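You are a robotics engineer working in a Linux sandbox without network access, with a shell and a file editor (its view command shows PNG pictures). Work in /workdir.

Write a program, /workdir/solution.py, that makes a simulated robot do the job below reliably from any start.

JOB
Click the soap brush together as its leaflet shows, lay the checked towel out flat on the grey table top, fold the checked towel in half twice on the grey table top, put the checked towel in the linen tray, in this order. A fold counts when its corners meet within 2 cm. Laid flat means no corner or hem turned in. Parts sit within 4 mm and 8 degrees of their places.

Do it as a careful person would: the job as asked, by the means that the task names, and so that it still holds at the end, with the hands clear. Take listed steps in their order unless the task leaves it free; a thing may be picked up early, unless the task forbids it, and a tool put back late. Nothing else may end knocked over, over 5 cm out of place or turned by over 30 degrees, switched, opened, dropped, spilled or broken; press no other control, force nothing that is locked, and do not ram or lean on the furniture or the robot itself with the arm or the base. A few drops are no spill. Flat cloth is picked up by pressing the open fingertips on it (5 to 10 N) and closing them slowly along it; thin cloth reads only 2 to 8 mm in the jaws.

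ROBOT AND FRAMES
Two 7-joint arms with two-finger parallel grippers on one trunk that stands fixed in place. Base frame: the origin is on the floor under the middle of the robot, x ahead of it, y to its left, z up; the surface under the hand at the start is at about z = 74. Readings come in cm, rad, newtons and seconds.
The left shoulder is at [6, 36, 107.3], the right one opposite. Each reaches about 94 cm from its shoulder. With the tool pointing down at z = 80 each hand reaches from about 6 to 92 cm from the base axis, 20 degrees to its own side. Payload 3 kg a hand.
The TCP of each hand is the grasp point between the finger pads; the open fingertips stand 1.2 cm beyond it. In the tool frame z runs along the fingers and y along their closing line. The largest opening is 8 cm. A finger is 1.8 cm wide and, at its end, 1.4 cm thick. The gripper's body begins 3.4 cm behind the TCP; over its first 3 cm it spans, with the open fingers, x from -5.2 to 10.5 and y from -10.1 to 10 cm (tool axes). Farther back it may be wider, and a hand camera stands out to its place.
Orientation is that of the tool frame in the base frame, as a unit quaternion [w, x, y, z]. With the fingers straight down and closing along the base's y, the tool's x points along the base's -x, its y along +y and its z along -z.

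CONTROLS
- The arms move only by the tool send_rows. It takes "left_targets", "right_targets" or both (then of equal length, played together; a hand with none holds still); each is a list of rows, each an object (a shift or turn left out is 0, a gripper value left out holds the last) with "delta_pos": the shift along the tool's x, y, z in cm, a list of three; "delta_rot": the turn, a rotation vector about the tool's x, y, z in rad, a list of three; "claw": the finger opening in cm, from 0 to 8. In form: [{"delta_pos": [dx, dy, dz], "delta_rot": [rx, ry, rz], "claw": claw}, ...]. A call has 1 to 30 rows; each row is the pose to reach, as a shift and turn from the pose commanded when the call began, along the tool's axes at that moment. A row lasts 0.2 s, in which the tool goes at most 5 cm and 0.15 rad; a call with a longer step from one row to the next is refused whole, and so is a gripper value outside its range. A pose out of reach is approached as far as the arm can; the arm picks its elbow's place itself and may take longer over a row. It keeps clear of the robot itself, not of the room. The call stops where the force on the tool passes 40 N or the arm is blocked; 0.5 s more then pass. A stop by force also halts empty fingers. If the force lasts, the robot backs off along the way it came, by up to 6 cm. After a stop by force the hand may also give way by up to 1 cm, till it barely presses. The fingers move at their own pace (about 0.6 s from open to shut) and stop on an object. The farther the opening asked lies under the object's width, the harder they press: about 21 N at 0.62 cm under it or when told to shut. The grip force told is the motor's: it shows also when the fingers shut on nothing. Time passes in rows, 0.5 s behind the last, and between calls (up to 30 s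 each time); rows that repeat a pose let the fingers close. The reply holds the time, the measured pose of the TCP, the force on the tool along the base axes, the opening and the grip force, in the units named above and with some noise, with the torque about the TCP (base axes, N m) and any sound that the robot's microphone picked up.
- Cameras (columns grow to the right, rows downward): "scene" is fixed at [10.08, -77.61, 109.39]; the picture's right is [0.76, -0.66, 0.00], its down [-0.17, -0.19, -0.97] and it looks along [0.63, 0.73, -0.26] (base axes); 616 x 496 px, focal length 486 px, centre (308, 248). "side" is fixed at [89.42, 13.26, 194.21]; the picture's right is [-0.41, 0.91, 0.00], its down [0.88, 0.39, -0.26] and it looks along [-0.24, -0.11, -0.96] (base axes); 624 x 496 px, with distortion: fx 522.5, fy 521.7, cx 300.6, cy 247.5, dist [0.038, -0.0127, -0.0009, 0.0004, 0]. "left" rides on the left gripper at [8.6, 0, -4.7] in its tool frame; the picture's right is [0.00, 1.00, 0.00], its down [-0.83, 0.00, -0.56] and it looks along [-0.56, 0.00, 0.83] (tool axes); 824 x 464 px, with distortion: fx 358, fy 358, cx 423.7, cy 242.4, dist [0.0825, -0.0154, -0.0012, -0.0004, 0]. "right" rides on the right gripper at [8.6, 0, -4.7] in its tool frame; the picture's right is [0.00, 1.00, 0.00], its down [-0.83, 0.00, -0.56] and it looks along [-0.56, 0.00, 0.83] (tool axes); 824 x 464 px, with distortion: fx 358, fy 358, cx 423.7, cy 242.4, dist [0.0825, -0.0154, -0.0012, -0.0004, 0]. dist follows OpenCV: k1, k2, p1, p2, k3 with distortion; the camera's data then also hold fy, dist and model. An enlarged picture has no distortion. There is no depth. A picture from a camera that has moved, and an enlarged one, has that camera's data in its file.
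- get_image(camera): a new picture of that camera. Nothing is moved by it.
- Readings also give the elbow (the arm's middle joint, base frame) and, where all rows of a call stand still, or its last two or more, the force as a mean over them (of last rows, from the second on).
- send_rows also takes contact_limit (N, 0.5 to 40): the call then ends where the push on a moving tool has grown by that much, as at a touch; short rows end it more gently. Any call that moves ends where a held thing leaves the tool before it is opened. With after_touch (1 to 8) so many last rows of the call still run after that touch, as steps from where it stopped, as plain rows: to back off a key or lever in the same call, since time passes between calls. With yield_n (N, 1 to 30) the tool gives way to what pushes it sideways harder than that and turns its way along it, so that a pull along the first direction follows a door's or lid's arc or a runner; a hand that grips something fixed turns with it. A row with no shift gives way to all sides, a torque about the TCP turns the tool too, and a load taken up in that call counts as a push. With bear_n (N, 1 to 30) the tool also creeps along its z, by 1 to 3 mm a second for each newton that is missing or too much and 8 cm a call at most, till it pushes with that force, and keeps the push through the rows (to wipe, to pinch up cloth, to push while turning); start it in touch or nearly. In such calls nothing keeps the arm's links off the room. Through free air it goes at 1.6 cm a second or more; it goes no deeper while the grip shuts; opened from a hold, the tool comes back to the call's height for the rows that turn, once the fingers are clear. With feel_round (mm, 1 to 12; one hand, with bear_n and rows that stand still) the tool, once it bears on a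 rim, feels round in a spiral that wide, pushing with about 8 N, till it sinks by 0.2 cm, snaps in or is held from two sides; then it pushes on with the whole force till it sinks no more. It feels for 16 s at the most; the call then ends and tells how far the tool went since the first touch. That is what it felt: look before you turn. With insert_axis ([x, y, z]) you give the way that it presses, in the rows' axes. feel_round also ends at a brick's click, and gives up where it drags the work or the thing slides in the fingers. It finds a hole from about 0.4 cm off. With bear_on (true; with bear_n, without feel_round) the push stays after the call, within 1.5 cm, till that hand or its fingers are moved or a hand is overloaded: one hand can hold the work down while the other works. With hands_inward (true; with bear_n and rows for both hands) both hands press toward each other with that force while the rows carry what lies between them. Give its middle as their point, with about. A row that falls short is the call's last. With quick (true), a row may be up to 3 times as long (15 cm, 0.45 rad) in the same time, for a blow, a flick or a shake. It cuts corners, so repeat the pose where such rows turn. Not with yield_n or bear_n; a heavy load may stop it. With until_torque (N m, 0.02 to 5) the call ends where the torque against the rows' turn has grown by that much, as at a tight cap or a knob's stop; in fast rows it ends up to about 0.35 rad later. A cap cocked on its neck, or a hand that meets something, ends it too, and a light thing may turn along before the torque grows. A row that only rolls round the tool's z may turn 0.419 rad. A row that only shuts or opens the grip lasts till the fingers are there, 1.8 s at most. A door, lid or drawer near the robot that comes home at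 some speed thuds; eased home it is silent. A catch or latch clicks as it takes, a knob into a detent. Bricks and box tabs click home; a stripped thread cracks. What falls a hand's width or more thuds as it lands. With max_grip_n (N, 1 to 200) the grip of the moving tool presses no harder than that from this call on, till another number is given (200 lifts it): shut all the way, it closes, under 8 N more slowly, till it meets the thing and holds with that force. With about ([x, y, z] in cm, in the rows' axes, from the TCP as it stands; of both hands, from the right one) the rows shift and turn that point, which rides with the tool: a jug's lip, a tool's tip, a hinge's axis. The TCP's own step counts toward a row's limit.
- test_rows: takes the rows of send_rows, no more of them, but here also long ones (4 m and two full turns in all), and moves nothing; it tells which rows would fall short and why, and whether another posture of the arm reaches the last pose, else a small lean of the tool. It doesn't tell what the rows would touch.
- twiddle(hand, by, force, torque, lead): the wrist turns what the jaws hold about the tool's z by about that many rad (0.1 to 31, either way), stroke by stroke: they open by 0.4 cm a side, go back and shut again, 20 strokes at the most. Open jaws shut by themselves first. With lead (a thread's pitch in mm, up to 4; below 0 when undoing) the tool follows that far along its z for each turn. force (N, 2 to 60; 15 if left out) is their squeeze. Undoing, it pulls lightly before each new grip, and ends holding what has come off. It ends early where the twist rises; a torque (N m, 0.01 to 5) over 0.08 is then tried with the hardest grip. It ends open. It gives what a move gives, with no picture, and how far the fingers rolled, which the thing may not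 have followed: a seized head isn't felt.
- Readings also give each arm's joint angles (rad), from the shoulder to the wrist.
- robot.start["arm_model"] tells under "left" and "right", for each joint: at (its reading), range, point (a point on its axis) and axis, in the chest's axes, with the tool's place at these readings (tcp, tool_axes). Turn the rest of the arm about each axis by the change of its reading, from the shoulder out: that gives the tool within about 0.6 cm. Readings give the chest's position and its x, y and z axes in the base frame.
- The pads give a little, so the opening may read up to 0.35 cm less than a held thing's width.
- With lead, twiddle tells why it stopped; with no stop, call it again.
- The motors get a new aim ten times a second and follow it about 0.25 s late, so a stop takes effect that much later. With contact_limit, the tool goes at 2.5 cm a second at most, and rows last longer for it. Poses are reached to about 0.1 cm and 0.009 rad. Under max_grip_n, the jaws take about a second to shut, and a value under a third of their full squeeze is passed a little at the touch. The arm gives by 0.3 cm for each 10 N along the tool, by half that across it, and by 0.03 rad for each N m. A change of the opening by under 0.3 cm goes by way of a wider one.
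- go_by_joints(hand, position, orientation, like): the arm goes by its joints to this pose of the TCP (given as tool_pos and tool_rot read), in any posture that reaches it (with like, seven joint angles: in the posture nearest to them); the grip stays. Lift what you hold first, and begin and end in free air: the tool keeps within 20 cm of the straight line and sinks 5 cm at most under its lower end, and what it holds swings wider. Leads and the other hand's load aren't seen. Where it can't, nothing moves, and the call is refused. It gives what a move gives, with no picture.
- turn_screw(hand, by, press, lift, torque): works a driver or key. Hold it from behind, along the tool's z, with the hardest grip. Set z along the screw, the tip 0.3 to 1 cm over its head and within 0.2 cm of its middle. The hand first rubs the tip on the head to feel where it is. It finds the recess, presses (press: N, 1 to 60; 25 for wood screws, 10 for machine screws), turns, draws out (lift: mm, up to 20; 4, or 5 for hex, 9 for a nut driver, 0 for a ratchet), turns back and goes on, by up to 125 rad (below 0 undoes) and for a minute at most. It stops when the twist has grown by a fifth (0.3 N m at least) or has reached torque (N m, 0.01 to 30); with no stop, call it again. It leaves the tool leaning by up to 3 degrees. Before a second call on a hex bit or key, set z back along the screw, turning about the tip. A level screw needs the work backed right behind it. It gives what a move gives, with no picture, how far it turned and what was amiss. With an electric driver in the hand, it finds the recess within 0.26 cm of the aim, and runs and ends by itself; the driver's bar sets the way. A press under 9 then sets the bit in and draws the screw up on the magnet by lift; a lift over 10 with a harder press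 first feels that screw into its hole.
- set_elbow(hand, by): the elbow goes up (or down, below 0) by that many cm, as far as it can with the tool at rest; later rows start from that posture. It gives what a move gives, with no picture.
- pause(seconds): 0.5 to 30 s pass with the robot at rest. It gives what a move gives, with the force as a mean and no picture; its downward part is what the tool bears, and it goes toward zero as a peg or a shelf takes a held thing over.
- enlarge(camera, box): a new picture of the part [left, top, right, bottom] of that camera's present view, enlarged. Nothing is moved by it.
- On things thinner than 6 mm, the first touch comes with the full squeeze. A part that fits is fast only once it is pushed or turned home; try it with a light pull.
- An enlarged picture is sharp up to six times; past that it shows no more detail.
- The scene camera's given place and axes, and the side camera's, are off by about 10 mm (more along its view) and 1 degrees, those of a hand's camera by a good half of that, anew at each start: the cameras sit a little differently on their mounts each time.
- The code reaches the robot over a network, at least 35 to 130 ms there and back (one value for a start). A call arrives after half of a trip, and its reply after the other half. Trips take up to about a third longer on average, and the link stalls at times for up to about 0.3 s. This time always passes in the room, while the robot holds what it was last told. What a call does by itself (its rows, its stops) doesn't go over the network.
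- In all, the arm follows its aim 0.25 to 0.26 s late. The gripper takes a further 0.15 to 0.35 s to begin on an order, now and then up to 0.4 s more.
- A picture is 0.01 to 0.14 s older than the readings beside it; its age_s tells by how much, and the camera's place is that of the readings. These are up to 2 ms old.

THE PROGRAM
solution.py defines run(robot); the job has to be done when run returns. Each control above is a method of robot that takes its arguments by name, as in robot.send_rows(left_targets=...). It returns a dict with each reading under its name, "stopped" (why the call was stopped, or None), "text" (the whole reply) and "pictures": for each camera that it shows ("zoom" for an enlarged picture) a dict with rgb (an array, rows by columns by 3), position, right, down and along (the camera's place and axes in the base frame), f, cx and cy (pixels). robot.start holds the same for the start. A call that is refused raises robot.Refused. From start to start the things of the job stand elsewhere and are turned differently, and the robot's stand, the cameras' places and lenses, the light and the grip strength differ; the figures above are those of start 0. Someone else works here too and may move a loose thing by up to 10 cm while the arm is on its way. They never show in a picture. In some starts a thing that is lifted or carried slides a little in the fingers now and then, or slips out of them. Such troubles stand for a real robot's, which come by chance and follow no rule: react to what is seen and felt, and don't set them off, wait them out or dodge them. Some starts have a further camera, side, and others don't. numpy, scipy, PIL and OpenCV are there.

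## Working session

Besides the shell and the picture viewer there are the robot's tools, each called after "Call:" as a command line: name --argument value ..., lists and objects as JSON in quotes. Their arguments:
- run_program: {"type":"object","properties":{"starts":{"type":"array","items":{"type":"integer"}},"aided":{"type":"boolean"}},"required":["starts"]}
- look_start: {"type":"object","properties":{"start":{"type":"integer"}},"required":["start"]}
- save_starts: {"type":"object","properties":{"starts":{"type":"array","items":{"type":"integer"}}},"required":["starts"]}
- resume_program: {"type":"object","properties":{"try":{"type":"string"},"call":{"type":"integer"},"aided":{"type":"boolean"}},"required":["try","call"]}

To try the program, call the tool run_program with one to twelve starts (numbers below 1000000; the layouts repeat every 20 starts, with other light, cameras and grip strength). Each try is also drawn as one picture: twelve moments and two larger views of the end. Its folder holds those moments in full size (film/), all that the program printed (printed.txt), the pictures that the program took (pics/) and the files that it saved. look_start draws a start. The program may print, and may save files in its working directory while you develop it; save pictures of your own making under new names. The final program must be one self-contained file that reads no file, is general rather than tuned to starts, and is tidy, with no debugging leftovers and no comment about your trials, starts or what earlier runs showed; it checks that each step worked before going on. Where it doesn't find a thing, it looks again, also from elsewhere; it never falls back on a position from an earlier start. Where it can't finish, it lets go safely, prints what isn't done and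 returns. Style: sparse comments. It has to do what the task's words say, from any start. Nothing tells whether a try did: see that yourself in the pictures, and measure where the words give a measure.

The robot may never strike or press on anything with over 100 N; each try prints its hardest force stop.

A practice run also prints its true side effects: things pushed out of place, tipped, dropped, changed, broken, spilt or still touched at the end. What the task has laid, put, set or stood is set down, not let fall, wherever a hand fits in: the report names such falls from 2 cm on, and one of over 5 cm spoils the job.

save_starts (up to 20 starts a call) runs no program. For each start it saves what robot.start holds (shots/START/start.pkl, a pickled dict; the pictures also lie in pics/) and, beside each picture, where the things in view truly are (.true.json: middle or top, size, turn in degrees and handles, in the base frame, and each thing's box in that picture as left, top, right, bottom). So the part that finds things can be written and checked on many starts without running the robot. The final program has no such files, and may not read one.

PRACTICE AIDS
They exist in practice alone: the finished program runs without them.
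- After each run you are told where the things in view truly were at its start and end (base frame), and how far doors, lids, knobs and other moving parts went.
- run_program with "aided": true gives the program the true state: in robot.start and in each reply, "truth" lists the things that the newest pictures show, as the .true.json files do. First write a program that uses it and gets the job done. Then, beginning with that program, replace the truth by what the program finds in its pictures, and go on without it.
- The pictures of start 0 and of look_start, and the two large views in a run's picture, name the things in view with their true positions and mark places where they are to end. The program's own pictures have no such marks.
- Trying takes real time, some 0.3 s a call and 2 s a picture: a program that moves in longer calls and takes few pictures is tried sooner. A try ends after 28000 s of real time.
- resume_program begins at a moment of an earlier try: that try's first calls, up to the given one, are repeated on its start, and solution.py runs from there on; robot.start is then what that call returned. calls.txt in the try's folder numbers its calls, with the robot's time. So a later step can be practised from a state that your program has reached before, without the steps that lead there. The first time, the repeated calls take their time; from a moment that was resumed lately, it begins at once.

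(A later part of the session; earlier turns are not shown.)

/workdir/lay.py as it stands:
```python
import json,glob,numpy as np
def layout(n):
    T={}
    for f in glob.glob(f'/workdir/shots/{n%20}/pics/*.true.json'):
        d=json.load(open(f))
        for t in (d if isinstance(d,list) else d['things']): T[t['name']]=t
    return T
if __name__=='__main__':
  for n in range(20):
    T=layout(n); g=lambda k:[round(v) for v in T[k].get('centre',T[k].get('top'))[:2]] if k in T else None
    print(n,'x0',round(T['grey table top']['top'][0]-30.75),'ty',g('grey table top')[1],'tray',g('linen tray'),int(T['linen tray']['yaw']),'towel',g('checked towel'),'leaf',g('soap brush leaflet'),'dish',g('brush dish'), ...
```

```bash
cd /workdir && cat src/b_cam.py src/c_site.py src/e_cloth.py
```

```text
class View:
    """A picture with the place of its camera; mount corrects that place (shift and turn, camera axes)."""

    def __init__(self, picture, mount=None):
        self.rgb = np.asarray(picture["rgb"], np.uint8)
        self.lens = np.array([[picture["f"], 0, picture["cx"] - 0.5],
                              [0, picture.get("fy", picture["f"]), picture["cy"] - 0.5], [0, 0, 1]], float)
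        self.warp = np.array(picture.get("dist", np.zeros(5)), float)
        self.told = (np.array(picture["position"], float),
                     np.array([picture["right"], picture["down"], picture["along"]], float).T)
        self.clear = np.ones(self.rgb.shape[:2], np.uint8)
        self.remount(np.zeros(6) if mount is None else mount)

    def remount(self, mount):
        self.eye = self.told[0] + self.told[1] @ mount[:3]
        self.axes = self.told[1] @ turn(mount[3:])

    def pixels(self, points):
        q = (np.asarray(points, float) - self.eye) @ self.axes
        x, y = (np.clip(q[..., i] / np.maximum(q[..., 2], 1e-3), -1.5, 1.5) for i in (0, 1))
        k1, k2, p1, p2, k3 = self.warp
        rr = x * x + y * y
        gain = 1 + rr * (k1 + rr * (k2 + rr * k3))
        u = x * gain + 2 * p1 * x * y + p2 * (rr + 2 * x * x)
        v = y * gain + p1 * (rr + 2 * y * y) + 2 * p2 * x * y
        return np.stack([self.lens[0, 0] * u + self.lens[0, 2], self.lens[1, 1] * v + self.lens[1, 2]], -1)

    def own_rays(self, pixels):
        flat = cv2.undistortPointsIter(np.asarray(pixels, float).reshape(-1, 1, 2), self.lens, self.warp, None, None,
                                       (cv2.TERM_CRITERIA_COUNT, 20, 0)).reshape(-1, 2)
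        rays = np.column_stack([flat, np.ones(len(flat))])
        return rays / np.linalg.norm(rays, axis=1, keepdims=True)

    def rays(self, pixels):
        return self.own_rays(pixels) @ self.axes.T

    def hide(self, points):
        """Marks the outline of a convex body as not to be looked at."""
        if ((points - self.eye) @ self.axes[:, 2]).min() > 0.5:
            cv2.fillConvexPoly(self.clear, cv2.convexHull(self.pixels(points).astype(np.int32)), 0)

    def slide(self, point, z):
        """The point at height z on the line of sight through the given one."""
        ray = np.asarray(point, float) - self.eye
        return self.eye + ray * ((z - self.eye[2]) / ray[..., 2:])


def meet(eyes, rays):
    """The points nearest to bundles of lines; both arrays are (points, lines, 3)."""
    across = np.eye(3) - rays[..., :, None] * rays[..., None, :]
    return np.linalg.solve(across.sum(1) + 1e-9 * np.eye(3), (across @ eyes[..., None]).sum(1))[..., 0]


def match_features(views):
    """Pairs of sight lines to the same spots: (view, view, own ray, own ray) as arrays."""
    sift = cv2.SIFT_create(900, contrastThreshold=0.025)
    found = []
    for view in views:
        keys, codes = sift.detectAndCompute(cv2.cvtColor(view.rgb, cv2.COLOR_RGB2GRAY), None)
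        found.append((view.own_rays(np.array([k.pt for k in keys]) - 0.25), codes) if len(keys) > 9 else None)
    pairs = []
    for i, j in itertools.combinations([k for k, f in enumerate(found) if f], 2):
        base = unit(views[j].eye - views[i].eye)
        normals = np.cross(base, found[i][0] @ views[i].axes.T)
        normals /= np.linalg.norm(normals, axis=1, keepdims=True)
        near = (np.abs(normals @ (found[j][0] @ views[j].axes.T).T) < 0.06).astype(np.uint8)
        for two in cv2.BFMatcher().knnMatch(found[i][1], found[j][1], 2, near):
            if len(two) == 2 and two[0].distance < 0.7 * two[1].distance:
                pairs.append((i, j, found[i][0][two[0].queryIdx], found[j][0][two[0].trainIdx]))
    return [np.array(column) for column in zip(*pairs)]


def fit_mounts(views, owners):
    """Finds how the hand cameras sit, so that sight lines meet. Returns the mounts and the points seen."""
    pairs = match_features(views)
    if not pairs or len(pairs[0]) < 60:
        raise Failed("the hand cameras see too little to be aligned")
    index = np.column_stack(pairs[:2])
    own = np.stack(pairs[2:], 1)

    def lines(x):
        for view, hand in zip(views, owners):
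            view.remount(x[:6] if hand == "left" else x[6:])
        axes = np.array([v.axes for v in views])[index]
        return np.array([v.eye for v in views])[index], (axes @ own[..., None])[..., 0]

    def gaps(x):
        eyes, rays = lines(x)
        base = eyes[:, 1] - eyes[:, 0]
        n0, n1 = np.cross(base, rays[:, 0]), np.cross(base, rays[:, 1])
        return 358 * (n0 * rays[:, 1]).sum(1) / np.sqrt((n0 ** 2).sum(1) + (n1 ** 2).sum(1))

    prior = 0.3 / np.tile([0.5, 0.5, 0.5, 0.01, 0.01, 0.01], 2)
    x = np.zeros(12)
    for scale in (3.0, 1.0, 0.4):
        x = optimize.least_squares(lambda v: np.concatenate([gaps(v), prior * v]), x, loss="cauchy", f_scale=scale,
                                   x_scale=1 / prior, max_nfev=15).x
    eyes, rays = lines(x)
    sound = (np.abs(gaps(x)) < 0.7) & ((rays[:, 0] * rays[:, 1]).sum(1) < 0.99)
    return {"left": x[:6], "right": x[6:]}, meet(eyes[sound], rays[sound])


class Plan:
    """A picture redrawn on a level plane as seen from above, x upward and y to the left."""

    def __init__(self, view, middle, half, z, cell=0.1):
        self.view, self.z, self.cell = view, z, cell
        self.origin = np.asarray(middle, float)[:2] + half
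        rows, cols = np.mgrid[:int(2 * half[0] / cell), :int(2 * half[1] / cell)]
        self.xy = np.stack([self.origin[0] - cell * rows, self.origin[1] - cell * cols], -1)
        uv = view.pixels(np.dstack([self.xy, np.full(rows.shape, z)])).astype(np.float32)
        self.rgb = cv2.remap(view.rgb, uv, None, cv2.INTER_LINEAR, borderMode=cv2.BORDER_REPLICATE)
        self.seen = cv2.remap(view.clear, uv, None, cv2.INTER_NEAREST) > 0

    def place(self, pixels):
        return self.origin - self.cell * np.asarray(pixels, float)[..., ::-1]

    def pixel(self, places):
        return ((self.origin - np.asarray(places, float)[..., :2]) / self.cell)[..., ::-1]

    def sample(self, layer, places):
        p = self.pixel(places)
        return ndimage.map_coordinates(np.asarray(layer, np.float32), [p[..., 1], p[..., 0]], order=1)


def disc(radius):
    size = 2 * int(round(radius)) + 1
    return cv2.getStructuringElement(cv2.MORPH_ELLIPSE, (size, size))


def clearance(mask):
    """Each pixel's distance from the mask."""
    return cv2.distanceTransform((~mask).astype(np.uint8), cv2.DIST_L2, 5)


def closed(mask, radius):
    return clearance(clearance(mask) > radius) > radius


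def opened(mask, radius):
    return cv2.morphologyEx(mask.astype(np.uint8), cv2.MORPH_OPEN, disc(radius)) > 0


def blobs(mask, least=1):
    """The connected pieces of a mask, largest first."""
    count, labels, stats, _ = cv2.connectedComponentsWithStats(mask.astype(np.uint8))
    order = sorted(range(1, count), key=lambda k: -stats[k, cv2.CC_STAT_AREA])
    return [labels == k for k in order[:25] if stats[k, cv2.CC_STAT_AREA] >= least]


def blur(layer, sigma):
    return cv2.GaussianBlur(np.asarray(layer, np.float32), (0, 0), sigma)


def tones(rgb, sigma=0.8):
    """Brightness, greenness and warmth on a log scale, on which shading changes only the first."""
    r, g, b = np.moveaxis(np.log(blur(rgb, sigma) + 3), -1, 0)
    return (r + g + b) / 3, g - (r + b) / 2, r - b


def spread_over(layer, known, sigma):
    """A smooth continuation of a layer from where it is known."""
    small = [cv2.resize(np.float32(a), None, fx=0.125, fy=0.125, interpolation=cv2.INTER_AREA)
             for a in (layer * known, known)]
    level = float(np.median(layer[known])) if known.any() else float(np.median(layer))
    field = (blur(small[0], sigma / 8) + 1e-3 * level) / (blur(small[1], sigma / 8) + 1e-3)
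    return cv2.resize(field, layer.shape[::-1])


class Eyes:
    """Takes pictures with the hand cameras."""

    SIGHT = unit([-0.44, 0.0, 0.90])

    def __init__(self, robot, arms):
        self.robot, self.arms = robot, arms
        self.mounts = {h: np.zeros(6) for h in HANDS}
        self.first = {h: (robot.start["pictures"][h], *arms.pose(h)) for h in HANDS}

    def pose_for(self, hand, target, distance, yaw=0.0, pitch=-0.45):
        """A pose from which the target is seen clear of the fingers, from as steep as the arm allows."""
        for lean in np.arange(pitch, 0.9, 0.05):
            rotation = down(yaw, lean)
            position = np.asarray(target, float) - rotation @ (CAMERA + distance * self.SIGHT)
            if self.arms.slack(hand, position, rotation) > 3.0:
                break
        return position, rotation

    def look(self, hand, points=None):
        """A view from this hand, enlarged to the given points if there are any."""
        position, rotation = self.arms.pose(hand)
        if points is None:
            picture = self.robot.get_image(camera=hand)["pictures"][hand]
        else:
            picture, p0, r0 = self.first[hand]
            uv = View(picture, self.mounts[hand]).pixels((points - position) @ rotation @ r0.T + p0)
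            size = np.array(picture["rgb"].shape[1::-1])
            low = np.clip(uv.min(0), 0, size - 80)
            high = np.clip(uv.max(0), low + 80, size)
            picture = self.robot.enlarge(camera=hand, box=[int(v) for v in (*low, *high)])["pictures"]["zoom"]
        view = View(picture, self.mounts[hand])
        for side in (-1, 1):
            inner = self.arms.width(hand) / 2 - 0.2
            finger = np.vstack([lattice((-1.1, 1.1), (inner, inner + 1.9), (-0.5, TIP + 0.1)),
                                lattice((-1.3, 1.3), (inner, inner + 3.6), (-3.4,))])
            view.hide(finger * [1, side, 1] @ rotation.T + position)
        position, rotation = self.arms.pose(OTHER[hand])
        view.hide(lattice((-5, 5), (-10.5, 10.5), (-12, -3)) @ rotation.T + position)
        return view


TRAY_HALF, TRAY_RIM, TRAY_FLOOR = np.array([15.25, 11.25]), 2.8, 0.6
LEAFLET_HALF, LEAFLET_HEIGHT, LEAFLET_LEAN = 21.0, 26.5, 0.5
HAND_BODY = np.vstack([lattice((-3.2, 0, 3.2), np.linspace(-10.1, 10.1, 7), (-3.4, -10)),
                       lattice((-5.2,), (-4, 0, 4), (-4, -9)),
                       lattice((7, 10.5), (-1.6, 1.6), (-3.4, -8)),
                       lattice((-5, 5), (-5, 5), (-15, -22))])


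def box_gap(excess):
    """The distance from a box, given how far a point lies beyond each pair of its faces."""
    return np.linalg.norm(np.maximum(excess, 0), axis=-1) + np.minimum(excess.max(-1), 0)


class Site:
    """The table and what stands on it."""

    def __init__(self):
        self.z = 74.0
        self.front = self.left = None
        self.tray = self.leaflet = None
        self.posts = {}

    def on_table(self, xy):
        return (xy[..., 0] > self.front + 0.3) & (xy[..., 1] < self.left - 0.3)

    def gaps(self, points, but=()):
        """Each point's distance from the nearest thing on the table."""
        xy, height = points[..., :2], points[..., 2:] - self.z
        excess = [np.concatenate([np.linalg.norm(xy - place, axis=-1, keepdims=True) - radius, height - top], -1)
                  for name, (place, radius, top) in self.posts.items() if name not in but]
        if self.tray and "tray" not in but:
            local = (xy - self.tray[0]) @ frame(self.tray[1])
            excess.append(np.concatenate([np.abs(local) - TRAY_HALF, height - TRAY_RIM], -1))
        if self.leaflet:
            local = (xy - self.leaflet[0]) @ frame(self.leaflet[1])
            face = height * math.sin(LEAFLET_LEAN) - local[..., :1] * math.cos(LEAFLET_LEAN)
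            excess.append(np.concatenate([face, np.abs(local[..., 1:]) - LEAFLET_HALF, height - LEAFLET_HEIGHT], -1))
        return np.min([box_gap(e) for e in excess], axis=0)

    def room_for(self, position, rotation, opening, but=()):
        """The hand's distance from the things on the table, and that of its body from the table."""
        fingers = np.vstack([lattice((-0.9, 0.9), (-opening / 2 - 1.4, 0, opening / 2 + 1.4), (TIP,)),
                             lattice((-1, 1), (-opening / 2 - 2.8, opening / 2 + 2.8), (-2,))])
        body = HAND_BODY @ rotation.T + position
        return min(self.gaps(np.vstack([body, fingers @ rotation.T + position]), but).min(), body[:, 2].min() - self.z)

    def bodies(self):
        """Convex hulls of the things that could be taken for cloth."""
        hulls = [np.array([at(place + (radius + 0.6) * heading(a), self.z + z)
                           for a in np.arange(0, 6.28, 0.5) for z in (0, top)]) for place, radius, top in self.posts.values()]
        if self.leaflet:
            back = LEAFLET_HEIGHT * math.tan(LEAFLET_LEAN)
            hulls.append(np.array([at(self.leaflet[0] + frame(self.leaflet[1]) @ [x, side * (LEAFLET_HALF + 1)], self.z + z)
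                                   for x, z in ((-0.4, 0), (20, 0), (back - 1, LEAFLET_HEIGHT + 1)) for side in (-1, 1)]))
        return hulls


LONG, SHORT = 47.0, 33.0


class Corner:
    """A convex point of the towel's outline."""

    def __init__(self, place, inward, flaw):
        self.place, self.inward, self.flaw = place, inward, flaw


def cloth_layers(rgb, seen, cell):
    """The greenness of a picture and the mask of the checked cloth in it."""
    light, green, warm = tones(rgb)
    if not seen.any():
        return green, seen
    plain = seen & (np.abs(warm - np.median(warm[seen & (np.abs(warm) < 0.45)])) < 0.15)
    green = green - np.percentile(green[plain], 20)
    warm = warm - np.median(warm[plain])
    stripes = opened(seen & (green > 0.045) & (warm < 0.2) & (warm > -0.15 - 1.5 * green), 1)
    away = clearance(stripes) * cell
    table = plain & (away > 3.0)
    for _ in range(3):
        lift = light - spread_over(light, table, 3 / cell)
        table &= lift > -0.06
    even = np.hypot(*np.gradient(blur(light, 1.2))) < 0.012
    table = ndimage.binary_propagation(table & even, mask=even)
    white = plain & (away < 3.0) & (lift > 0.1) & ~table
    pieces = blobs(closed(stripes | opened(white, 1), 1.5 / cell))
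    if not pieces:
        return green, np.zeros_like(seen)
    return green, ndimage.binary_fill_holes(max(pieces, key=lambda m: (m & stripes).sum()))


class Cloth:
    """The towel as it shows in a plan of the table."""

    def __init__(self, plan):
        self.plan = plan
        self.green, self.mask = cloth_layers(plan.rgb, plan.seen, plan.cell)
        self.area = self.mask.sum() * plan.cell ** 2
        self.outline = np.zeros((0, 2))
        if self.area > 20:
            contours, _ = cv2.findContours(self.mask.astype(np.uint8), cv2.RETR_EXTERNAL, cv2.CHAIN_APPROX_NONE)
            ring = ndimage.gaussian_filter1d(plan.place(max(contours, key=len)[:, 0]), 1.5, axis=0, mode="wrap")
            run = np.concatenate([[0], np.cumsum(np.linalg.norm(np.diff(ring, axis=0), axis=1))])
            self.outline = np.column_stack([np.interp(np.arange(0, run[-1], 0.1), run, c) for c in ring.T])
            self.middle = plan.xy[self.mask].mean(0)

    def corners(self):
        """The outline's points; the flaw tells how far each is from a square corner with straight sides."""
        ring = self.outline
        if len(ring) < 150:
            return []
        sides = {n: [np.arctan2(*(np.roll(ring, s * n, 0) - ring).T[::-1]) for s in (1, -1)] for n in (12, 25, 45)}
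        angle = {n: (a - b) % (2 * math.pi) for n, (a, b) in sides.items()}
        hidden = self.plan.sample(clearance(~np.pad(self.plan.seen[1:-1, 1:-1], 1)), ring) * self.plan.cell < 1.0
        found = []
        for i in np.flatnonzero((angle[25] == ndimage.minimum_filter1d(angle[25], 35, mode="wrap"))
                                & (angle[25] < 2.5) & ~hidden):
            bent = sum(abs(wrap(sides[12][k][i] - sides[45][k][i])) for k in (0, 1))
            found.append(Corner(ring[i], heading(sides[45][1][i] + angle[45][i] / 2),
                                abs(angle[25][i] - 1.65) + 0.7 * bent))
        return found


class Sheet:
    """The quadrilateral that fits an outline: corners near left, far left, far right, near right."""

    def __init__(self, outline):
        box = cv2.boxPoints(cv2.minAreaRect(outline.astype(np.float32))).astype(float)
        along = unit(max(box[1] - box[0], box[2] - box[1], key=np.linalg.norm))
        axes = frame(wrap(bearing(along) - math.pi / 2, math.pi))
        box = np.array([box[np.argmax(box @ axes @ signs)] for signs in ((-1, 1), (1, 1), (1, -1), (-1, -1))])
        self.corners = np.array([self.corner(outline, box[i], box[i - 1], box[i - 3]) for i in range(4)])
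        a, b, c, d = self.corners
        self.middle = self.corners.mean(0)
        self.left = unit(a + b - c - d)
        self.ahead = -left_of(self.left)
        self.lengths, self.widths = np.array([dist(a, d), dist(b, c)]), np.array([dist(a, b), dist(d, c)])
        ring = self.corners.astype(np.float32)
        self.ragged = max(abs(cv2.pointPolygonTest(ring, tuple(map(float, p)), True)) for p in outline[::3])
        self.blunt = max(np.linalg.norm(outline - p, axis=1).min() for p in self.corners)

    @staticmethod
    def corner(outline, place, *neighbours):
        """Where the two edges that run into a corner of the bounding box meet."""
        axes = np.array([unit(n - place) for n in neighbours])
        local = (outline - place) @ axes.T
        inset = np.zeros(2)
        for k in (0, 1):
            edge = local[(local[:, 1 - k] > 2.5) & (local[:, 1 - k] < 8) & (local[:, k] < 2.5), k]
            inset[k] = np.median(edge) if len(edge) else 0.0
        return place + inset @ axes
```

```bash
cd /workdir && cat src/f_towel.py
```

```text
class Lost(Exception):
    """The towel is not, or no longer, held as planned."""


class Towel:
    """Lays the towel out, folds it and puts it in the tray."""

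    def __init__(self, arms, eyes, site):
        self.arms, self.eyes, self.site = arms, eyes, site
        self.twist = {}
        self.depth = 4.5
        self.choose_room()

    def choose_room(self):
        """Finds where the flat towel has most room, not far from the tray and the table's front edge."""
        site = self.site
        share = np.linspace(-0.5, 0.5, 13)
        rim = np.vstack([lattice((-0.5, 0.5), share, (0,)), lattice(share, (-0.5, 0.5), (0,))]) * [SHORT, LONG, 0]
        places = lattice(site.front + SHORT / 2 + np.arange(1, 5, 0.5),
                         site.tray[0][1] + TRAY_HALF[1] + LONG / 2 + np.arange(0, 8, 0.5), (site.z,))
        best = -math.inf
        for angle in np.linspace(-0.08, 0.08, 9):
            points = places[:, None] + rim @ turn([0, 0, angle]).T
            margins = np.minimum(site.gaps(points), points[..., 0] - site.front)
            elbow_room = site.gaps(points + 6 * UP, but=("tray",))
            score = -(np.exp(-margins) + np.exp(-elbow_room / 3)).sum(1) - 0.2 * places[:, :2].sum(1) - 100 * angle ** 2
            if score.max() > best:
                best, self.room, self.angle = score.max(), places[score.argmax(), :2], angle

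    def spot(self, ahead, left):
        """A place given from the middle of the room chosen for the towel."""
        return self.room + frame(self.angle) @ [ahead, left]

    def see(self, hand, middle, half, z=0.15):
        z += self.site.z
        view = self.eyes.look(hand, at(middle, z) + lattice((-half[0], half[0]), (-half[1], half[1]), (0,)))
        for body in self.site.bodies():
            view.hide(body)
        plan = Plan(view, middle, half, z)
        plan.seen &= self.site.on_table(plan.xy)
        return Cloth(plan)

    def lookout(self, hand, middle, distance=46):
        return self.eyes.pose_for(hand, at(middle, self.site.z), distance)

    def aside(self, hand):
        return np.array([38, SIDE[hand] * max(46, SIDE[hand] * self.room[1] + 46), self.site.z + 36]), down()

    def overview(self, middle, half=(22, 31), distance=48, z=0.15):
        """With empty hands, looks down on the table from the right one."""
        low = [h for h in HANDS if self.arms.pos(h)[2] < self.site.z + 14]
        self.arms.move(self.rise(low, 12), {"left": self.aside("left"), "right": self.lookout("right", middle, distance)},
                       hold=1)
        self.arms.grip(["right"], 8)
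        return self.see("right", middle, half, z)

    def rise(self, hands, by):
        return {h: self.arms.leaned(h, self.arms.pos(h) + by * UP, self.arms.rot(h), 0.8) for h in hands}

    def holding(self, hand, place, height, inward, but=()):
        """The pose in which a hand holds its pinch so that the cloth leaves it at the given bearing."""
        for extra in np.arange(0, 20, 0.5):
            point = at(place, self.site.z + height + extra)
            rotation = self.arms.leaned(hand, point + TIP * UP, down(inward + self.twist[hand]), 1.2)[1]
            position = point - TIP * rotation[:, 2]
            if self.site.room_for(position, rotation, 4, but) > 0.5:
                break
        return position, rotation

    def carry(self, *legs, **options):
        stopped = self.arms.move(*legs, **options)
        if any(self.arms.width(h) < 0.08 for h in self.twist) or (stopped and "contact_limit" not in options):
            raise Lost(stopped or "the towel slipped out")
        return stopped

    def stance(self, hand, place, inward, along, opening, swing=0.0):
        """The best pose for a pinch that closes along or across the inward bearing, and its yaw from that."""
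        options = []
        for twist in (-math.pi / 2, math.pi / 2) if along else (0, math.pi):
            wrist = [abs(self.arms.wrist(hand, place, inward + twist + s)) for s in (0, swing)]
            for pitch in np.arange(-0.8, 0.81, 0.05) if wrist[0] < WRIST_PLAY else ():
                rotation = down(inward + twist, pitch)
                position = at(place, self.site.z + 0.9 * abs(math.sin(pitch))) - TIP * rotation[:, 2]
                if self.arms.slack(hand, position + 2 * UP, rotation) > 0.8:
                    room = self.site.room_for(position, rotation, opening)
                    if room > 0.3:
                        cost = 3 * abs(pitch) + 0.05 * sum(w ** 3 for w in wrist) + max(0, 1.2 - room)
                        options.append((cost, position, rotation, twist))
        return min(options, key=lambda o: o[0])[1:] + (opening,) if options else None

    def corner_stance(self, hand, corner, later, along=False):
        """A pinch at a corner, closing along its bisector or across it; the other way if that can't be reached."""
        inward = bearing(corner.inward)
        for way in (along, not along):
            depth, opening = (self.depth, 5.0) if way else (2.8, 5.5)
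            stance = self.stance(hand, corner.place + depth * corner.inward, inward, way, opening, later - inward)
            if stance:
                return stance
        return None

    def pinch(self, stances, clear=1.6, press=8.0, ease=0.0):
        """Presses the open fingertips on the cloth and shuts them; two hands first ease toward each other."""
        arms = self.arms
        if not all(stances.values()):
            raise Lost("no room for the hand")
        openings = {h: s[3] for h, s in stances.items()}
        arms.move({h: arms.leaned(h, s[0] + 12 * UP, s[1], 0.8) for h, s in stances.items()},
                  {h: arms.leaned(h, s[0] + clear * UP, s[1], 0.3) for h, s in stances.items()}, claw=openings)
        arms.move({h: (s[0] + 0.5 * UP, s[1]) for h, s in stances.items()}, contact_limit=4)
        if any(dist(arms.pos(h), s[0]) > max(2.2, clear / 2) for h, s in stances.items()):
            raise Lost("the hand did not get down to the towel")
        toward = {h: unit((arms.pos(OTHER[h]) - arms.pos(h)) * [1, 1, 0]) * ease for h in stances}
        shares = [(0, 1), (0, 1)] + [(0.5, 1), (1, 1)] * (ease > 0) + [(1, 0), (1, 0)]
        arms.send({h: [(arms.pos(h) + k * toward[h], arms.rot(h), w * openings[h]) for k, w in shares] for h in stances},
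                  bear_n=press, max_grip_n=25)
        arms.move(self.rise(stances, 0.4), claw=dict.fromkeys(stances, 0), hold=2, max_grip_n=200)
        self.twist.update({h: s[2] for h, s in stances.items()})
        if any(arms.width(h) < 0.1 for h in stances):
            raise Lost("the pinch came up empty")

    def release(self, hands, opening=4.0):
        self.arms.grip(hands, opening)
        for hand in hands:
            self.twist.pop(hand, None)

    def let_go(self):
        """Sets down whatever is still held, within the towel's room."""
        arms = self.arms
        held = [h for h in self.twist if arms.width(h) > 0.08 and arms.pos(h)[2] > self.site.z + 5]
        if held:
            high = max(arms.pos(h)[2] for h in held) - self.site.z
            free = [h for h in HANDS if h not in held]
            over, low = ({h: self.holding(h, self.spot(-2, SIDE[h] * (13 if len(held) == 2 else 6)), z,
                                          -SIDE[h] * math.pi / 2) for h in held} for z in (max(high, 20), 3))
            arms.move(self.rise(free, 10), {h: self.aside(h) for h in free}, over, low)
        self.release(HANDS, 5.0)

    def hang_length(self):
        """How far the towel hangs below the right hand, seen from the side by the left one."""
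        view = self.eyes.look("left")
        for body in self.site.bodies():
            view.hide(body)
        top = self.arms.pos("right") + TIP * self.arms.rot("right")[:, 2]
        across = unit(np.cross(top - view.eye, UP))
        drop, aside = np.mgrid[15:60:0.15, -15:15:0.15]
        uv = view.pixels(top - drop[..., None] * UP + aside[..., None] * across).astype(np.float32)
        seen = cv2.remap(view.clear, uv, None, cv2.INTER_NEAREST) > 0
        _, green, warm = tones(cv2.remap(view.rgb, uv, None, cv2.INTER_LINEAR))
        stripes = opened(seen & (green - np.percentile(green[seen], 25) > 0.05)
                         & (warm - np.median(warm[seen]) < 0.2), 1)
        pieces = blobs(closed(stripes, 12), 800)
        return drop[pieces[0]].max() + 1.0 if pieces else 25.0

    def trail(self):
        """Lets the towel hang from the right hand and draws its lowest corner out on the table."""
        start = self.spot(-2, 15)
        watch = (at(start + [-8, 36], self.site.z + 30), down(-1.35, 0.75))
        self.carry(self.rise(["right"], 15), {"right": self.holding("right", start, 55, math.pi / 2), "left": watch},
                   claw={"left": 8}, hold=2)
        length = self.hang_length()
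        by_corner = length > 49
        path = [(0, length + 1), (9, length - 4), (24, length - 16), (38, length - 27) if by_corner else (34, 4)]
        legs = [{"right": self.holding("right", self.spot(-2, 15 - run), height, math.pi / 2)} for run, height in path]
        legs[-1]["left"] = self.lookout("left", self.spot(-2, 12), 40)
        self.carry(*legs, speed=18)
        cloth = self.see("left", self.spot(-2, 6), (17, 22))
        tail = max(cloth.corners(), key=lambda c: c.place[1] - 4 * c.flaw, default=None)
        if tail is None:
            raise Lost("no corner trails on the table")
        return tail, by_corner

    def span(self):
        return dist(*(self.arms.pos(h) + TIP * self.arms.rot(h)[:, 2] for h in HANDS))

    def stretch(self, most):
        """Draws the hands apart until the cloth between them is taut; returns their distance."""
        arms = self.arms
        step = unit(arms.pos("left") - arms.pos("right")) * (most - self.span()) / 2
        self.carry({h: arms.leaned(h, arms.pos(h) + SIDE[h] * step, arms.rot(h), 0.5) for h in HANDS}, contact_limit=2.0)
        return self.span()

    def both(self, ahead, span, height, slant=0.0, left=0.0):
        """Poses for both hands abreast; the slant turns their pinches toward cloth that lies ahead."""
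        return {h: self.holding(h, self.spot(ahead, left + SIDE[h] * span / 2), height,
                                self.angle - SIDE[h] * (math.pi / 2 - slant)) for h in HANDS}

    def open_diagonal(self):
        """With opposite corners in hand, draws the other two out on the table and frees the right hand."""
        self.carry(self.rise(["left"], 8), self.both(9, 38, 31))
        span = self.stretch(56) - 1.0
        self.carry(*(self.both(ahead, span, height, left=-1.5) for ahead, height in ((14, 29), (7, 24), (-13, 5))), speed=18)
        self.release(["right"])
        self.carry(self.rise(["right"], 10), {"right": self.lookout("right", self.spot(2, -6), 42)})
        cloth = self.see("right", self.spot(0, 0), (20, 28))
        tip = min(cloth.corners(), key=lambda c: dist(c.place, self.spot(12, -11)) + 6 * c.flaw, default=None)
        if tip is None:
            raise Lost("no third corner shows")
        return tip

    def lay(self, way):
        """Lifts the towel by two neighbouring corners and lays it out, moving ahead (1) or back (-1)."""
        slant, span = -way * math.pi / 4, np.clip(self.span() - 2, 24, 36)
        self.carry(self.rise(HANDS, 8), self.both(-way * 4, span, 40, slant), self.both(-way * 13, span, 40, slant))
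        span = self.stretch(46) - 0.8
        path = [(-19, 34), (-16, 29), (-10, 25), (0, 15), (9, 6), (12.5, 3.5)]
        self.carry(*(self.both(way * ahead, span, height, slant) for ahead, height in path), speed=16)
        self.smooth_out(slant)

    def smooth_out(self, slant, back=2.0, out=6.0, roll=0.15):
        """Sets the held corners down tips outward and wipes them straight with the outer fingers."""
        arms = self.arms
        inward = {h: at(heading(self.angle - SIDE[h] * (math.pi / 2 - slant)), 0) for h in HANDS}
        poses = {}
        for hand in HANDS:
            tips = arms.pos(hand) + TIP * arms.rot(hand)[:, 2]
            rotation = turn(roll * np.cross(inward[hand], UP)) @ down(bearing(inward[hand]) + self.twist[hand])
            poses[hand] = (at(tips + back * inward[hand], self.site.z + 0.7) - TIP * rotation[:, 2], rotation)
        arms.move(poses, speed=6)
        arms.grip(HANDS, 0, 0, 2, bear_n=3)
        self.twist.clear()
        arms.move({h: arms.pos(h) - out * inward[h] for h in HANDS}, speed=6, bear_n=3)

    def unravel(self, cloth):
        """From any heap, works its way to two neighbouring corners and lays the towel out."""
        stance = None
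        for corner in sorted(cloth.corners(), key=lambda c: c.flaw):
            stance = stance or self.corner_stance("right", corner, math.pi / 2)
        self.pinch({"right": stance or self.stance("right", cloth.middle, 0, False, 6.0)}, clear=4)
        for attempt in range(3):
            tail, by_corner = self.trail()
            if by_corner or attempt == 2:
                break
            self.release(["right"])
            self.arms.move({**self.rise(["right"], 10), "left": self.aside("left")})
            self.pinch({"right": self.corner_stance("right", tail, math.pi / 2)})
        self.pinch({"left": self.corner_stance("left", tail, -math.pi / 2)})
        self.pinch({"right": self.corner_stance("right", self.open_diagonal(), 0.75 * math.pi)})
        self.lay(1)

    def lay_again(self, corners, way):
        self.pinch({h: self.corner_stance(h, c, bearing(c.inward), True) for h, c in zip(HANDS, corners)}, ease=1.6)
        self.lay(way)

    def fold_lengthwise(self, sheet):
        """Lifts the towel by the middle of its short hems, so that it hangs double, and lays it down."""
        a, b, c, d = sheet.corners
        places = {"left": (a + b) / 2 - 2.2 * sheet.left, "right": (c + d) / 2 + 2.2 * sheet.left}
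        self.pinch({h: self.stance(h, p - 0.45 * sheet.ahead, bearing(-SIDE[h] * sheet.left), False, 5.0)
                    for h, p in places.items()})
        span = self.span()
        path = [(-2, 17), (-14, 17), (-12, 14.5), (-6, 12), (2, 5), (5, 1.5)]
        self.carry(self.rise(HANDS, 12), *(self.both(ahead, span, height) for ahead, height in path), speed=15)
        self.release(HANDS)

    def fold_across(self, strip):
        """Lifts the doubled towel by its middle and lays it down with the crease toward the tray."""
        hand, inward = "right", self.angle + math.pi / 2
        place = strip.middle + 0.35 * strip.left - 0.5 * strip.ahead
        self.pinch({hand: self.stance(hand, place, bearing(strip.left), True, 8.0)}, clear=2.2, press=10)
        path = [(2, 24), (14, 24), (12, 21), (5, 18), (-8, 6), (-12, 2)]
        self.carry(self.rise([hand], 18), *({hand: self.holding(hand, self.spot(-3, left), height, inward)}
                                            for left, height in path), speed=15)
        self.release([hand], 5.0)

    def put_in_tray(self, pack):
        """Carries the folded towel by its crease and lays it into the tray, moving toward the robot."""
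        hand, inward = "right", bearing(pack.left)
        place = pack.corners[2:].mean(0) + 4.8 * pack.left
        middle, angle = self.site.tray
        self.pinch({hand: self.stance(hand, place, inward, True, 8.0, angle - inward + 0.6)}, clear=3, press=10)
        lift = [(place + 4 * pack.left, 6, inward), (place + 14 * pack.left, 17, inward), (place + 12 * pack.left, 23, inward),
                (middle + 12 * heading(angle), 23, angle)]
        self.carry(*({hand: self.holding(hand, *stop)} for stop in lift), speed=15, hold=3)
        path = [(12, 18), (9, 14.5), (0, 6.5), (-4, 2.6)]
        self.carry(*({hand: self.holding(hand, middle + ahead * heading(angle), height, angle, ("tray",))}
                     for ahead, height in path), speed=12)
        self.release([hand], 7.0)
```

```bash
cd /workdir && cat dev.py solution.py brief.sh; python3 lay.py
```

```text
import sys,glob,time,pickle,json
for _f in sorted(glob.glob('/workdir/src/*.py')):
    exec(compile(open(_f).read(),_f,'exec'))
np.set_printoptions(precision=2,suppress=True,linewidth=200)
T0=time.time()
def truth(r):
    return {t['name']:t for t in r.get('truth',[])}
def log(A,tag,hands=HANDS):
    r=A.last
    extra=[l for l in r['text'].split('\n') if not l.startswith(('left_','right_','chest','time','left joints','right joints'))]
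    print(f"[{time.time()-T0:.0f}|{r['time']}] {tag}", *(f"{h[0]}:{r[h+'_tool_pos']} w{r[h+'_gripper_width']} g{r[h+'_grip_force']} F{A.force(h)}" for h in hands), [e[:150] for e in extra] or '')
def pj(c,p):
    d=np.array(p)-c['position']; z=d@c['along']
    return c['cx']+c['f']*(d@c['right'])/z, c['cy']+c['f']*(d@c['down'])/z, z
def zoom(robot,cam,p,half,c=None):
    c=c or robot.get_image(camera=cam)['pictures'][cam]
    u,v,z=pj(c,p); h=half*c['f']/z
    H,W=c['rgb'].shape[:2]
    return robot.enlarge(camera=cam,box=[int(max(0,u-h)),int(max(0,v-h)),int(min(W,u+h)),int(min(H,v+h))])
import builtins,os
_LOG=open('log.txt','a',buffering=1) if '/runs/' in os.getcwd() else sys.stdout
def print(*a,**k): builtins.print(*a,file=_LOG,**k)
def tw(r):
    t=truth(r).get('checked towel')
    return t and (t['own_corners'],t['lies_open'])
def loadpic(f):
    d=json.load(open(f[:-4]+'.json')); d['rgb']=cv2.imread(f)[:,:,::-1].copy(); return d

CAM=np.array([8.6,0,-4.7]); ALONG=np.array([-0.563,0,0.826])
def viewpose(target,d,yaw,pitch,roll=0):
    R=turn([roll,0,0])@down(yaw,pitch)
    return (np.array(target)-d*(R@ALONG)-R@CAM,R)
_N=[0]
def snap(A,h,tag,box=None,mount=None):
    r=A.robot.get_image(camera=h) if box is None else A.robot.enlarge(camera=h,box=box)
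    p=r['pictures'][h if box is None else 'zoom']; _N[0]+=1
    os.makedirs('d',exist_ok=True); n=f'd/{_N[0]:03d}_{tag}_{h}'
    cv2.imwrite(n+'.png',p['rgb'][:,:,::-1])
    d={k:(v.tolist() if hasattr(v,'tolist') else v) for k,v in p.items() if k!='rgb'}
    d['last']={k:v for k,v in A.last.items() if k.startswith(('left_','right_'))}; d['truth']=r.get('truth')
    json.dump(d,open(n+'.json','w'))
    TR.update(truth(r))
    return View(p,mount)
TR={}

class Spy:
    """wraps robot: logs every call, saves pictures with truth"""
    def __init__(s,robot): s.r=robot; s.start=robot.start; s.Refused=robot.Refused; s.last=robot.start; s.n=0; TR.update(truth(robot.start))
    def __getattr__(s,name):
        f=getattr(s.r,name)
        def call(**k):
            import inspect
            s.n+=1; r=f(**k); TR.update(truth(r))
            who=[fr.function for fr in inspect.stack(0)[1:7] if fr.function not in('send','move','go','grip','carry','look','run','<module>','_run_code','_run_module_as_main','wrapped','g')][:2]
            if 'left_tool_pos' in r:
                s.last=r
                hs=[h for h in HANDS if h+'_targets' in k] or HANDS
                extra=[l[:110] for l in r['text'].split('\n') if not l.startswith(('left_','right_','chest','time','left joints','right joints'))]
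                extra=['touch' if 'as much as was asked' in e else e for e in extra]
                print(f"{s.n} [{time.time()-T0:.0f}|{r['time']}] {'<'.join(who)}", *(f"{h[0]}:{np.round(r[h+'_tool_pos'],1).tolist()} w{r[h+'_gripper_width']} g{r[h+'_grip_force']:.0f} F{np.round(r[h+'_contact_force']).astype(int).tolist()}".replace(', ',',') for h in hs), *extra)
            for cam,p in r.get('pictures',{}).items():
                os.makedirs('d',exist_ok=True); n=f"d/{s.n:03d}_{who[-1] if who else 'run'}_{k['camera']}"
                cv2.imwrite(n+'.png',p['rgb'][:,:,::-1])
                d={a:(v.tolist() if hasattr(v,'tolist') else v) for a,v in p.items() if a!='rgb'}
                d['last']={a:v for a,v in s.last.items() if a.startswith(('left_','right_'))}; d['truth']=r.get('truth')
                json.dump(d,open(n+'.json','w')); CUR[0]=n
                if tw(r) and 'towel' in SHOW and tw(r)!=CUR[1]: print('     truth',str(tw(r)).replace(', ',',')); CUR[1]=tw(r)
            return r
        return call
CUR=['d/000',None]; SHOW={'towel'}
def drawcloth(c):
    im=c.plan.rgb[:,:,::-1].copy(); im[~c.plan.seen]//=2
    for p in c.plan.pixel(c.outline[::4]): cv2.circle(im,tuple(np.int32(p).tolist()),0,(255,0,255),-1)
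    for k in c.corners():
        a,b=(tuple(np.int32(c.plan.pixel(p)).tolist()) for p in (k.place,k.place+3*k.inward))
        cv2.line(im,a,b,(0,0,255),1); cv2.putText(im,f'{k.flaw:.1f}',a,0,0.5,(255,0,0),2)
    return im
def hook():
    ci=Cloth.__init__
    def wrapped(self,plan,*a,**k):
        ci(self,plan,*a,**k); im=drawcloth(self)
        if len(self.outline)>100:
            h=Sheet(self.outline); print(f'     sheet mid {h.middle} L{h.lengths} W{h.widths} rag {h.ragged:.1f} blunt {h.blunt:.1f} area {self.area:.0f}')
        if 'checked towel' in TR:
            for i,p in enumerate(TR['checked towel']['own_corners']):
                q=tuple(np.int32(plan.pixel(plan.view.slide(p,plan.z))).tolist()); cv2.circle(im,q,5,(0,255,255),1); cv2.putText(im,str(i),(q[0]-16,q[1]+14),0,0.5,(0,255,255),2)
        cv2.imwrite(CUR[0]+'_plan.jpg',im)
        np.savez_compressed(CUR[0]+'_plan.npz',rgb=plan.rgb,seen=plan.seen,origin=plan.origin,cell=plan.cell,z=plan.z,eye=plan.view.eye)
    Cloth.__init__=wrapped
def TrueSite():
    s=Site(); tb=TR['grey table top']['top']; s.front=tb[0]-30.75; s.left=tb[1]+48
    t=TR['linen tray']; s.tray=(np.array(t.get('top',t.get('centre'))[:2]),math.radians(t['yaw']+90))
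    if 'soap brush leaflet' in TR:
        t=TR['soap brush leaflet']; a=math.radians(t['yaw']+90); s.leaflet=(np.array(t['centre'][:2])-9.65*heading(a),a)
    for n,t in TR.items():
        if n in('brush dish','bristle head','soap chamber','push top','ring rest'): s.posts[n]=(np.array(t['centre'][:2]),max(t['size'][:2])/2,t['foot_top_z'][1]-74)
    return s
def xcal(A,E):
    V=[E.look(h) for h in HANDS]
    A.move({h:at(A.pos(h),108) for h in HANDS})
    for x,y,d,yaw,pitch,roll in [(78,12,60,0.3,0.3,0),(68,0,50,0.9,0.0,0.15),(64,0,50,-0.3,-0.45,0.55),(58,18,50,-0.6,-0.8,0.15),(64,22,62,0,-0.45,0)]:
        A.move({h:viewpose([x,SIDE[h]*y,74],d,-SIDE[h]*yaw,pitch,-SIDE[h]*roll) for h in HANDS},hold=1)
        V+=[E.look(h) for h in HANDS]
    E.mounts,P=fit_mounts(V,HANDS*6); print('mounts',E.mounts); pickle.dump(E.mounts,open(f'/workdir/cache/m{NUM}.pkl','wb'))
def sidepic(robot,p,half=28):
    return zoom(robot,'scene',p,half,robot.start['pictures'].get('scene'))

import re,traceback
sys.path.insert(0,'/workdir')
NUM=int((re.findall(r'start(\d+)',os.getcwd()) or [0])[-1])
def prime(robot,cal=True):
    """works both from a start and from a resumed moment"""
    import lay
    TR.update(lay.layout(NUM)); TR.update(json.load(open('/workdir/cache/leaf.json')).get(str(NUM%20),{}))
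    hook(); R=Spy(robot)
    if 'arm_model' not in robot.start or 'left' not in robot.start.get('pictures',{}) or 'right' not in robot.start.get('pictures',{}):
        st=dict(R.pause(seconds=0.5)); st['arm_model']=pickle.load(open(f'/workdir/shots/{NUM%20}/start.pkl','rb'))['arm_model']
        st['pictures']={h:R.get_image(camera=h)['pictures'][h] for h in HANDS}; R.start=st
    A=Arms(R); E=Eyes(R,A); f=f'/workdir/cache/m{NUM}.pkl'
    if os.path.exists(f): E.mounts=pickle.load(open(f,'rb'))
    elif cal: xcal(A,E)
    return R,A,E
def guarded(f):
    def run(robot):
        try: f(robot)
        except Exception: print(traceback.format_exc()[-900:])
    return run
def clear_parts(A):
    """dev: shove everything that is in the towel's way to the left edge"""
    S=TrueSite(); lim=S.tray[0][1]+13+48
    for name,z,w in (('push top',1.5,6),('soap chamber',2.6,8),('bristle head',4.2,6),('brush dish',2.3,4)):
        p,r,top=S.posts[name]
        if p[1]-r>lim+3: continue
        c=lattice(S.front+np.arange(5,34),S.left-np.arange(r+0.5,14),(74,)); ok=S.gaps(c,(name,))>r+1.5
        to=c[np.argmax(c[:,1]-100*~ok-0.01*abs(c[:,0]-p[0]))][:2]; off=np.array([-3.7*(r>4),0])
        rot=A.leaned('left',at(max(p,to,key=lambda q:q[0])+off,74+z+8),down(-1.57))[1]
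        A.go('left',(at(p+off,86),rot),at(p+off,74+z),claw=w); A.grip(['left'],0,max_grip_n=25)
        A.go('left',at(p+off,80+z),at(to+off,80+z),at(to+off,74+z)); A.grip(['left'],min(w,A.width('left')+1.5)); A.go('left',at(to+off,86))
        TR[name]['centre'][:2]=to.tolist(); S.posts[name]=(to,r,top)
def own(R):
    R.get_image(camera='scene'); return np.array(TR['checked towel']['own_corners'])
def variant():
    n=int(open('/workdir/cache/n').read()); open('/workdir/cache/n','w').write(str(n+1)); print('VARIANT',n); return n
def spread():
    C=np.array(TR['checked towel']['own_corners'])[:,:2]
    return f"01 {C[1]-C[0]} 32 {C[2]-C[3]} 30 {C[0]-C[3]} 21 {C[1]-C[2]} max {max(dist(a,b) for a in C for b in C):.1f}"
def traced(obj,*names):
    for n in names:
        def g(*a,f=getattr(obj,n),n=n,**k):
            v=f(*a,**k); print('   ',n,'->',v); return v
        setattr(obj,n,g)
exec(open('/workdir/dev.py').read())
@guarded
def run(robot):
    R,A,E=prime(robot); sc=R.get_image(camera='scene')['pictures']['scene']; S=TrueSite(); T=Towel(A,E,S); print('room',T.room,T.angle); traced(T,'stretch')
    so=T.smooth_out
    def smooth(slant):
        zoom(R,'scene',A.pos('left')-3*UP,7,sc); so(slant,*PAR)
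    T.smooth_out=smooth
    C=T.overview(T.room)
    for i,(d,PAR) in enumerate([(4.5,(2,6,0.15))]*2+[(3.8,(1.2,5,0.08))]*2):
        way=1 if i%2 else -1; T.depth=d
        try:
            ks=[min(C.corners(),key=lambda c:dist(c.place,T.spot(17*way,SIDE[h]*24))) for h in HANDS]
            T.lay_again(ks,way)
        except Lost as e: print('LOST',e); T.let_go()
        C=T.overview(T.room)
#!/bin/bash
cd /workdir; for d in runs/$1_*; do echo "== $d"; grep -E "${2:-RES|LOST|Error|Lost|->|reach|stopped|room}" $d/log.txt | sed -E 's/ F\[[^]]*\]//g; s/(\.[0-9])[0-9]{3,}/\1/g; s/approached as far as the arm can//; s/stops so far[^N]*N?//' | cut -c1-${3:-170}; done
0 x0 42 ty 5 tray [72, -29] -92 towel [64, 4] leaf None dish [68, 30] rest [66, 46] head [56, 48] ch [46, 46] top [47, 17]
1 x0 47 ty -10 tray [72, -42] -99 towel [64, -16] leaf None dish [69, 8] rest [66, 25] head [54, 17] ch [56, 32] top [78, 17]
2 x0 47 ty -10 tray [72, -40] -83 towel [68, -12] leaf None dish [65, 19] rest [81, 18] head [50, 15] ch [59, 31] top [61, 9]
3 x0 42 ty 5 tray [66, -27] -89 towel [66, 2] leaf [92, 23] dish [68, 29] rest [72, 46] head [60, 42] ch [48, 40] top [53, 50]
4 x0 47 ty -5 tray [79, -37] -101 towel [64, -11] leaf None dish [63, 22] rest [78, 34] head [54, 22] ch [78, 17] top [54, 32]
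5 x0 37 ty -10 tray [60, -43] -85 towel [63, -12] leaf [86, 11] dish [62, 18] rest [67, 29] head [50, 22] ch [55, 33] top [47, 30]
6 x0 52 ty 0 tray [83, -32] -93 towel [70, -1] leaf None dish [85, 30] rest [79, 41] head [72, 30] ch [58, 38] top [59, 20]
7 x0 42 ty 0 tray [62, -30] -85 towel [67, -1] leaf None dish [74, 19] rest [69, 41] head [67, 32] ch [56, 26] top [46, 40]
8 x0 42 ty -5 tray [64, -35] -82 towel [58, -8] leaf [90, 10] dish [65, 16] rest [83, 37] head [56, 31] ch [71, 28] top [54, 22]
9 x0 42 ty 0 tray [72, -31] -83 towel [61, -4] leaf None dish [69, 16] rest [69, 36] head [50, 16] ch [53, 45] top [70, 44]
10 x0 32 ty -10 tray [53, -42] -87 towel [56, -8] leaf [80, 12] dish [52, 22] rest [62, 33] head [60, 7] ch [38, 12] top [35, 24]
11 x0 47 ty 5 tray [72, -24] -93 towel [65, 3] leaf [96, 15] dish [62, 50] rest [82, 44] head [50, 36] ch [63, 24] top [58, 32]
12 x0 32 ty -10 tray [51, -40] -82 towel [52, -12] leaf [83, 7] dish [62, 17] rest [61, 31] head [41, 31] ch [49, 22] top [38, 17]
13 x0 42 ty -10 tray [72, -42] -93 towel [66, -9] leaf None dish [72, 10] rest [70, 30] head [58, 26] ch [55, 15] top [73, 22]
14 x0 37 ty -10 tray [63, -42] -80 towel [66, -7] leaf [88, 10] dish [62, 20] rest [74, 35] head [71, 17] ch [51, 6] top [47, 13]
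15 x0 42 ty -5 tray [74, -39] -87 towel [58, -9] leaf [91, 10] dish [61, 16] rest [60, 30] head [49, 25] ch [70, 28] top [48, 35]
16 x0 47 ty 5 tray [70, -30] -95 towel [68, -1] leaf None dish [70, 36] rest [82, 43] head [57, 30] ch [70, 25] top [51, 44]
17 x0 47 ty -5 tray [68, -40] -91 towel [65, -4] leaf None dish [73, 24] rest [86, 38] head [54, 18] ch [60, 34] top [66, 13]
18 x0 42 ty -15 tray [74, -50] -87 towel [63, -15] leaf [92, 2] dish [52, 3] rest [72, 26] head [59, 20] ch [63, 30] top [66, 7]
19 x0 52 ty -5 tray [74, -40] -94 towel [73, -2] leaf None dish [82, 12] rest [83, 29] head [58, 32] ch [71, 14] top [62, 24]
```

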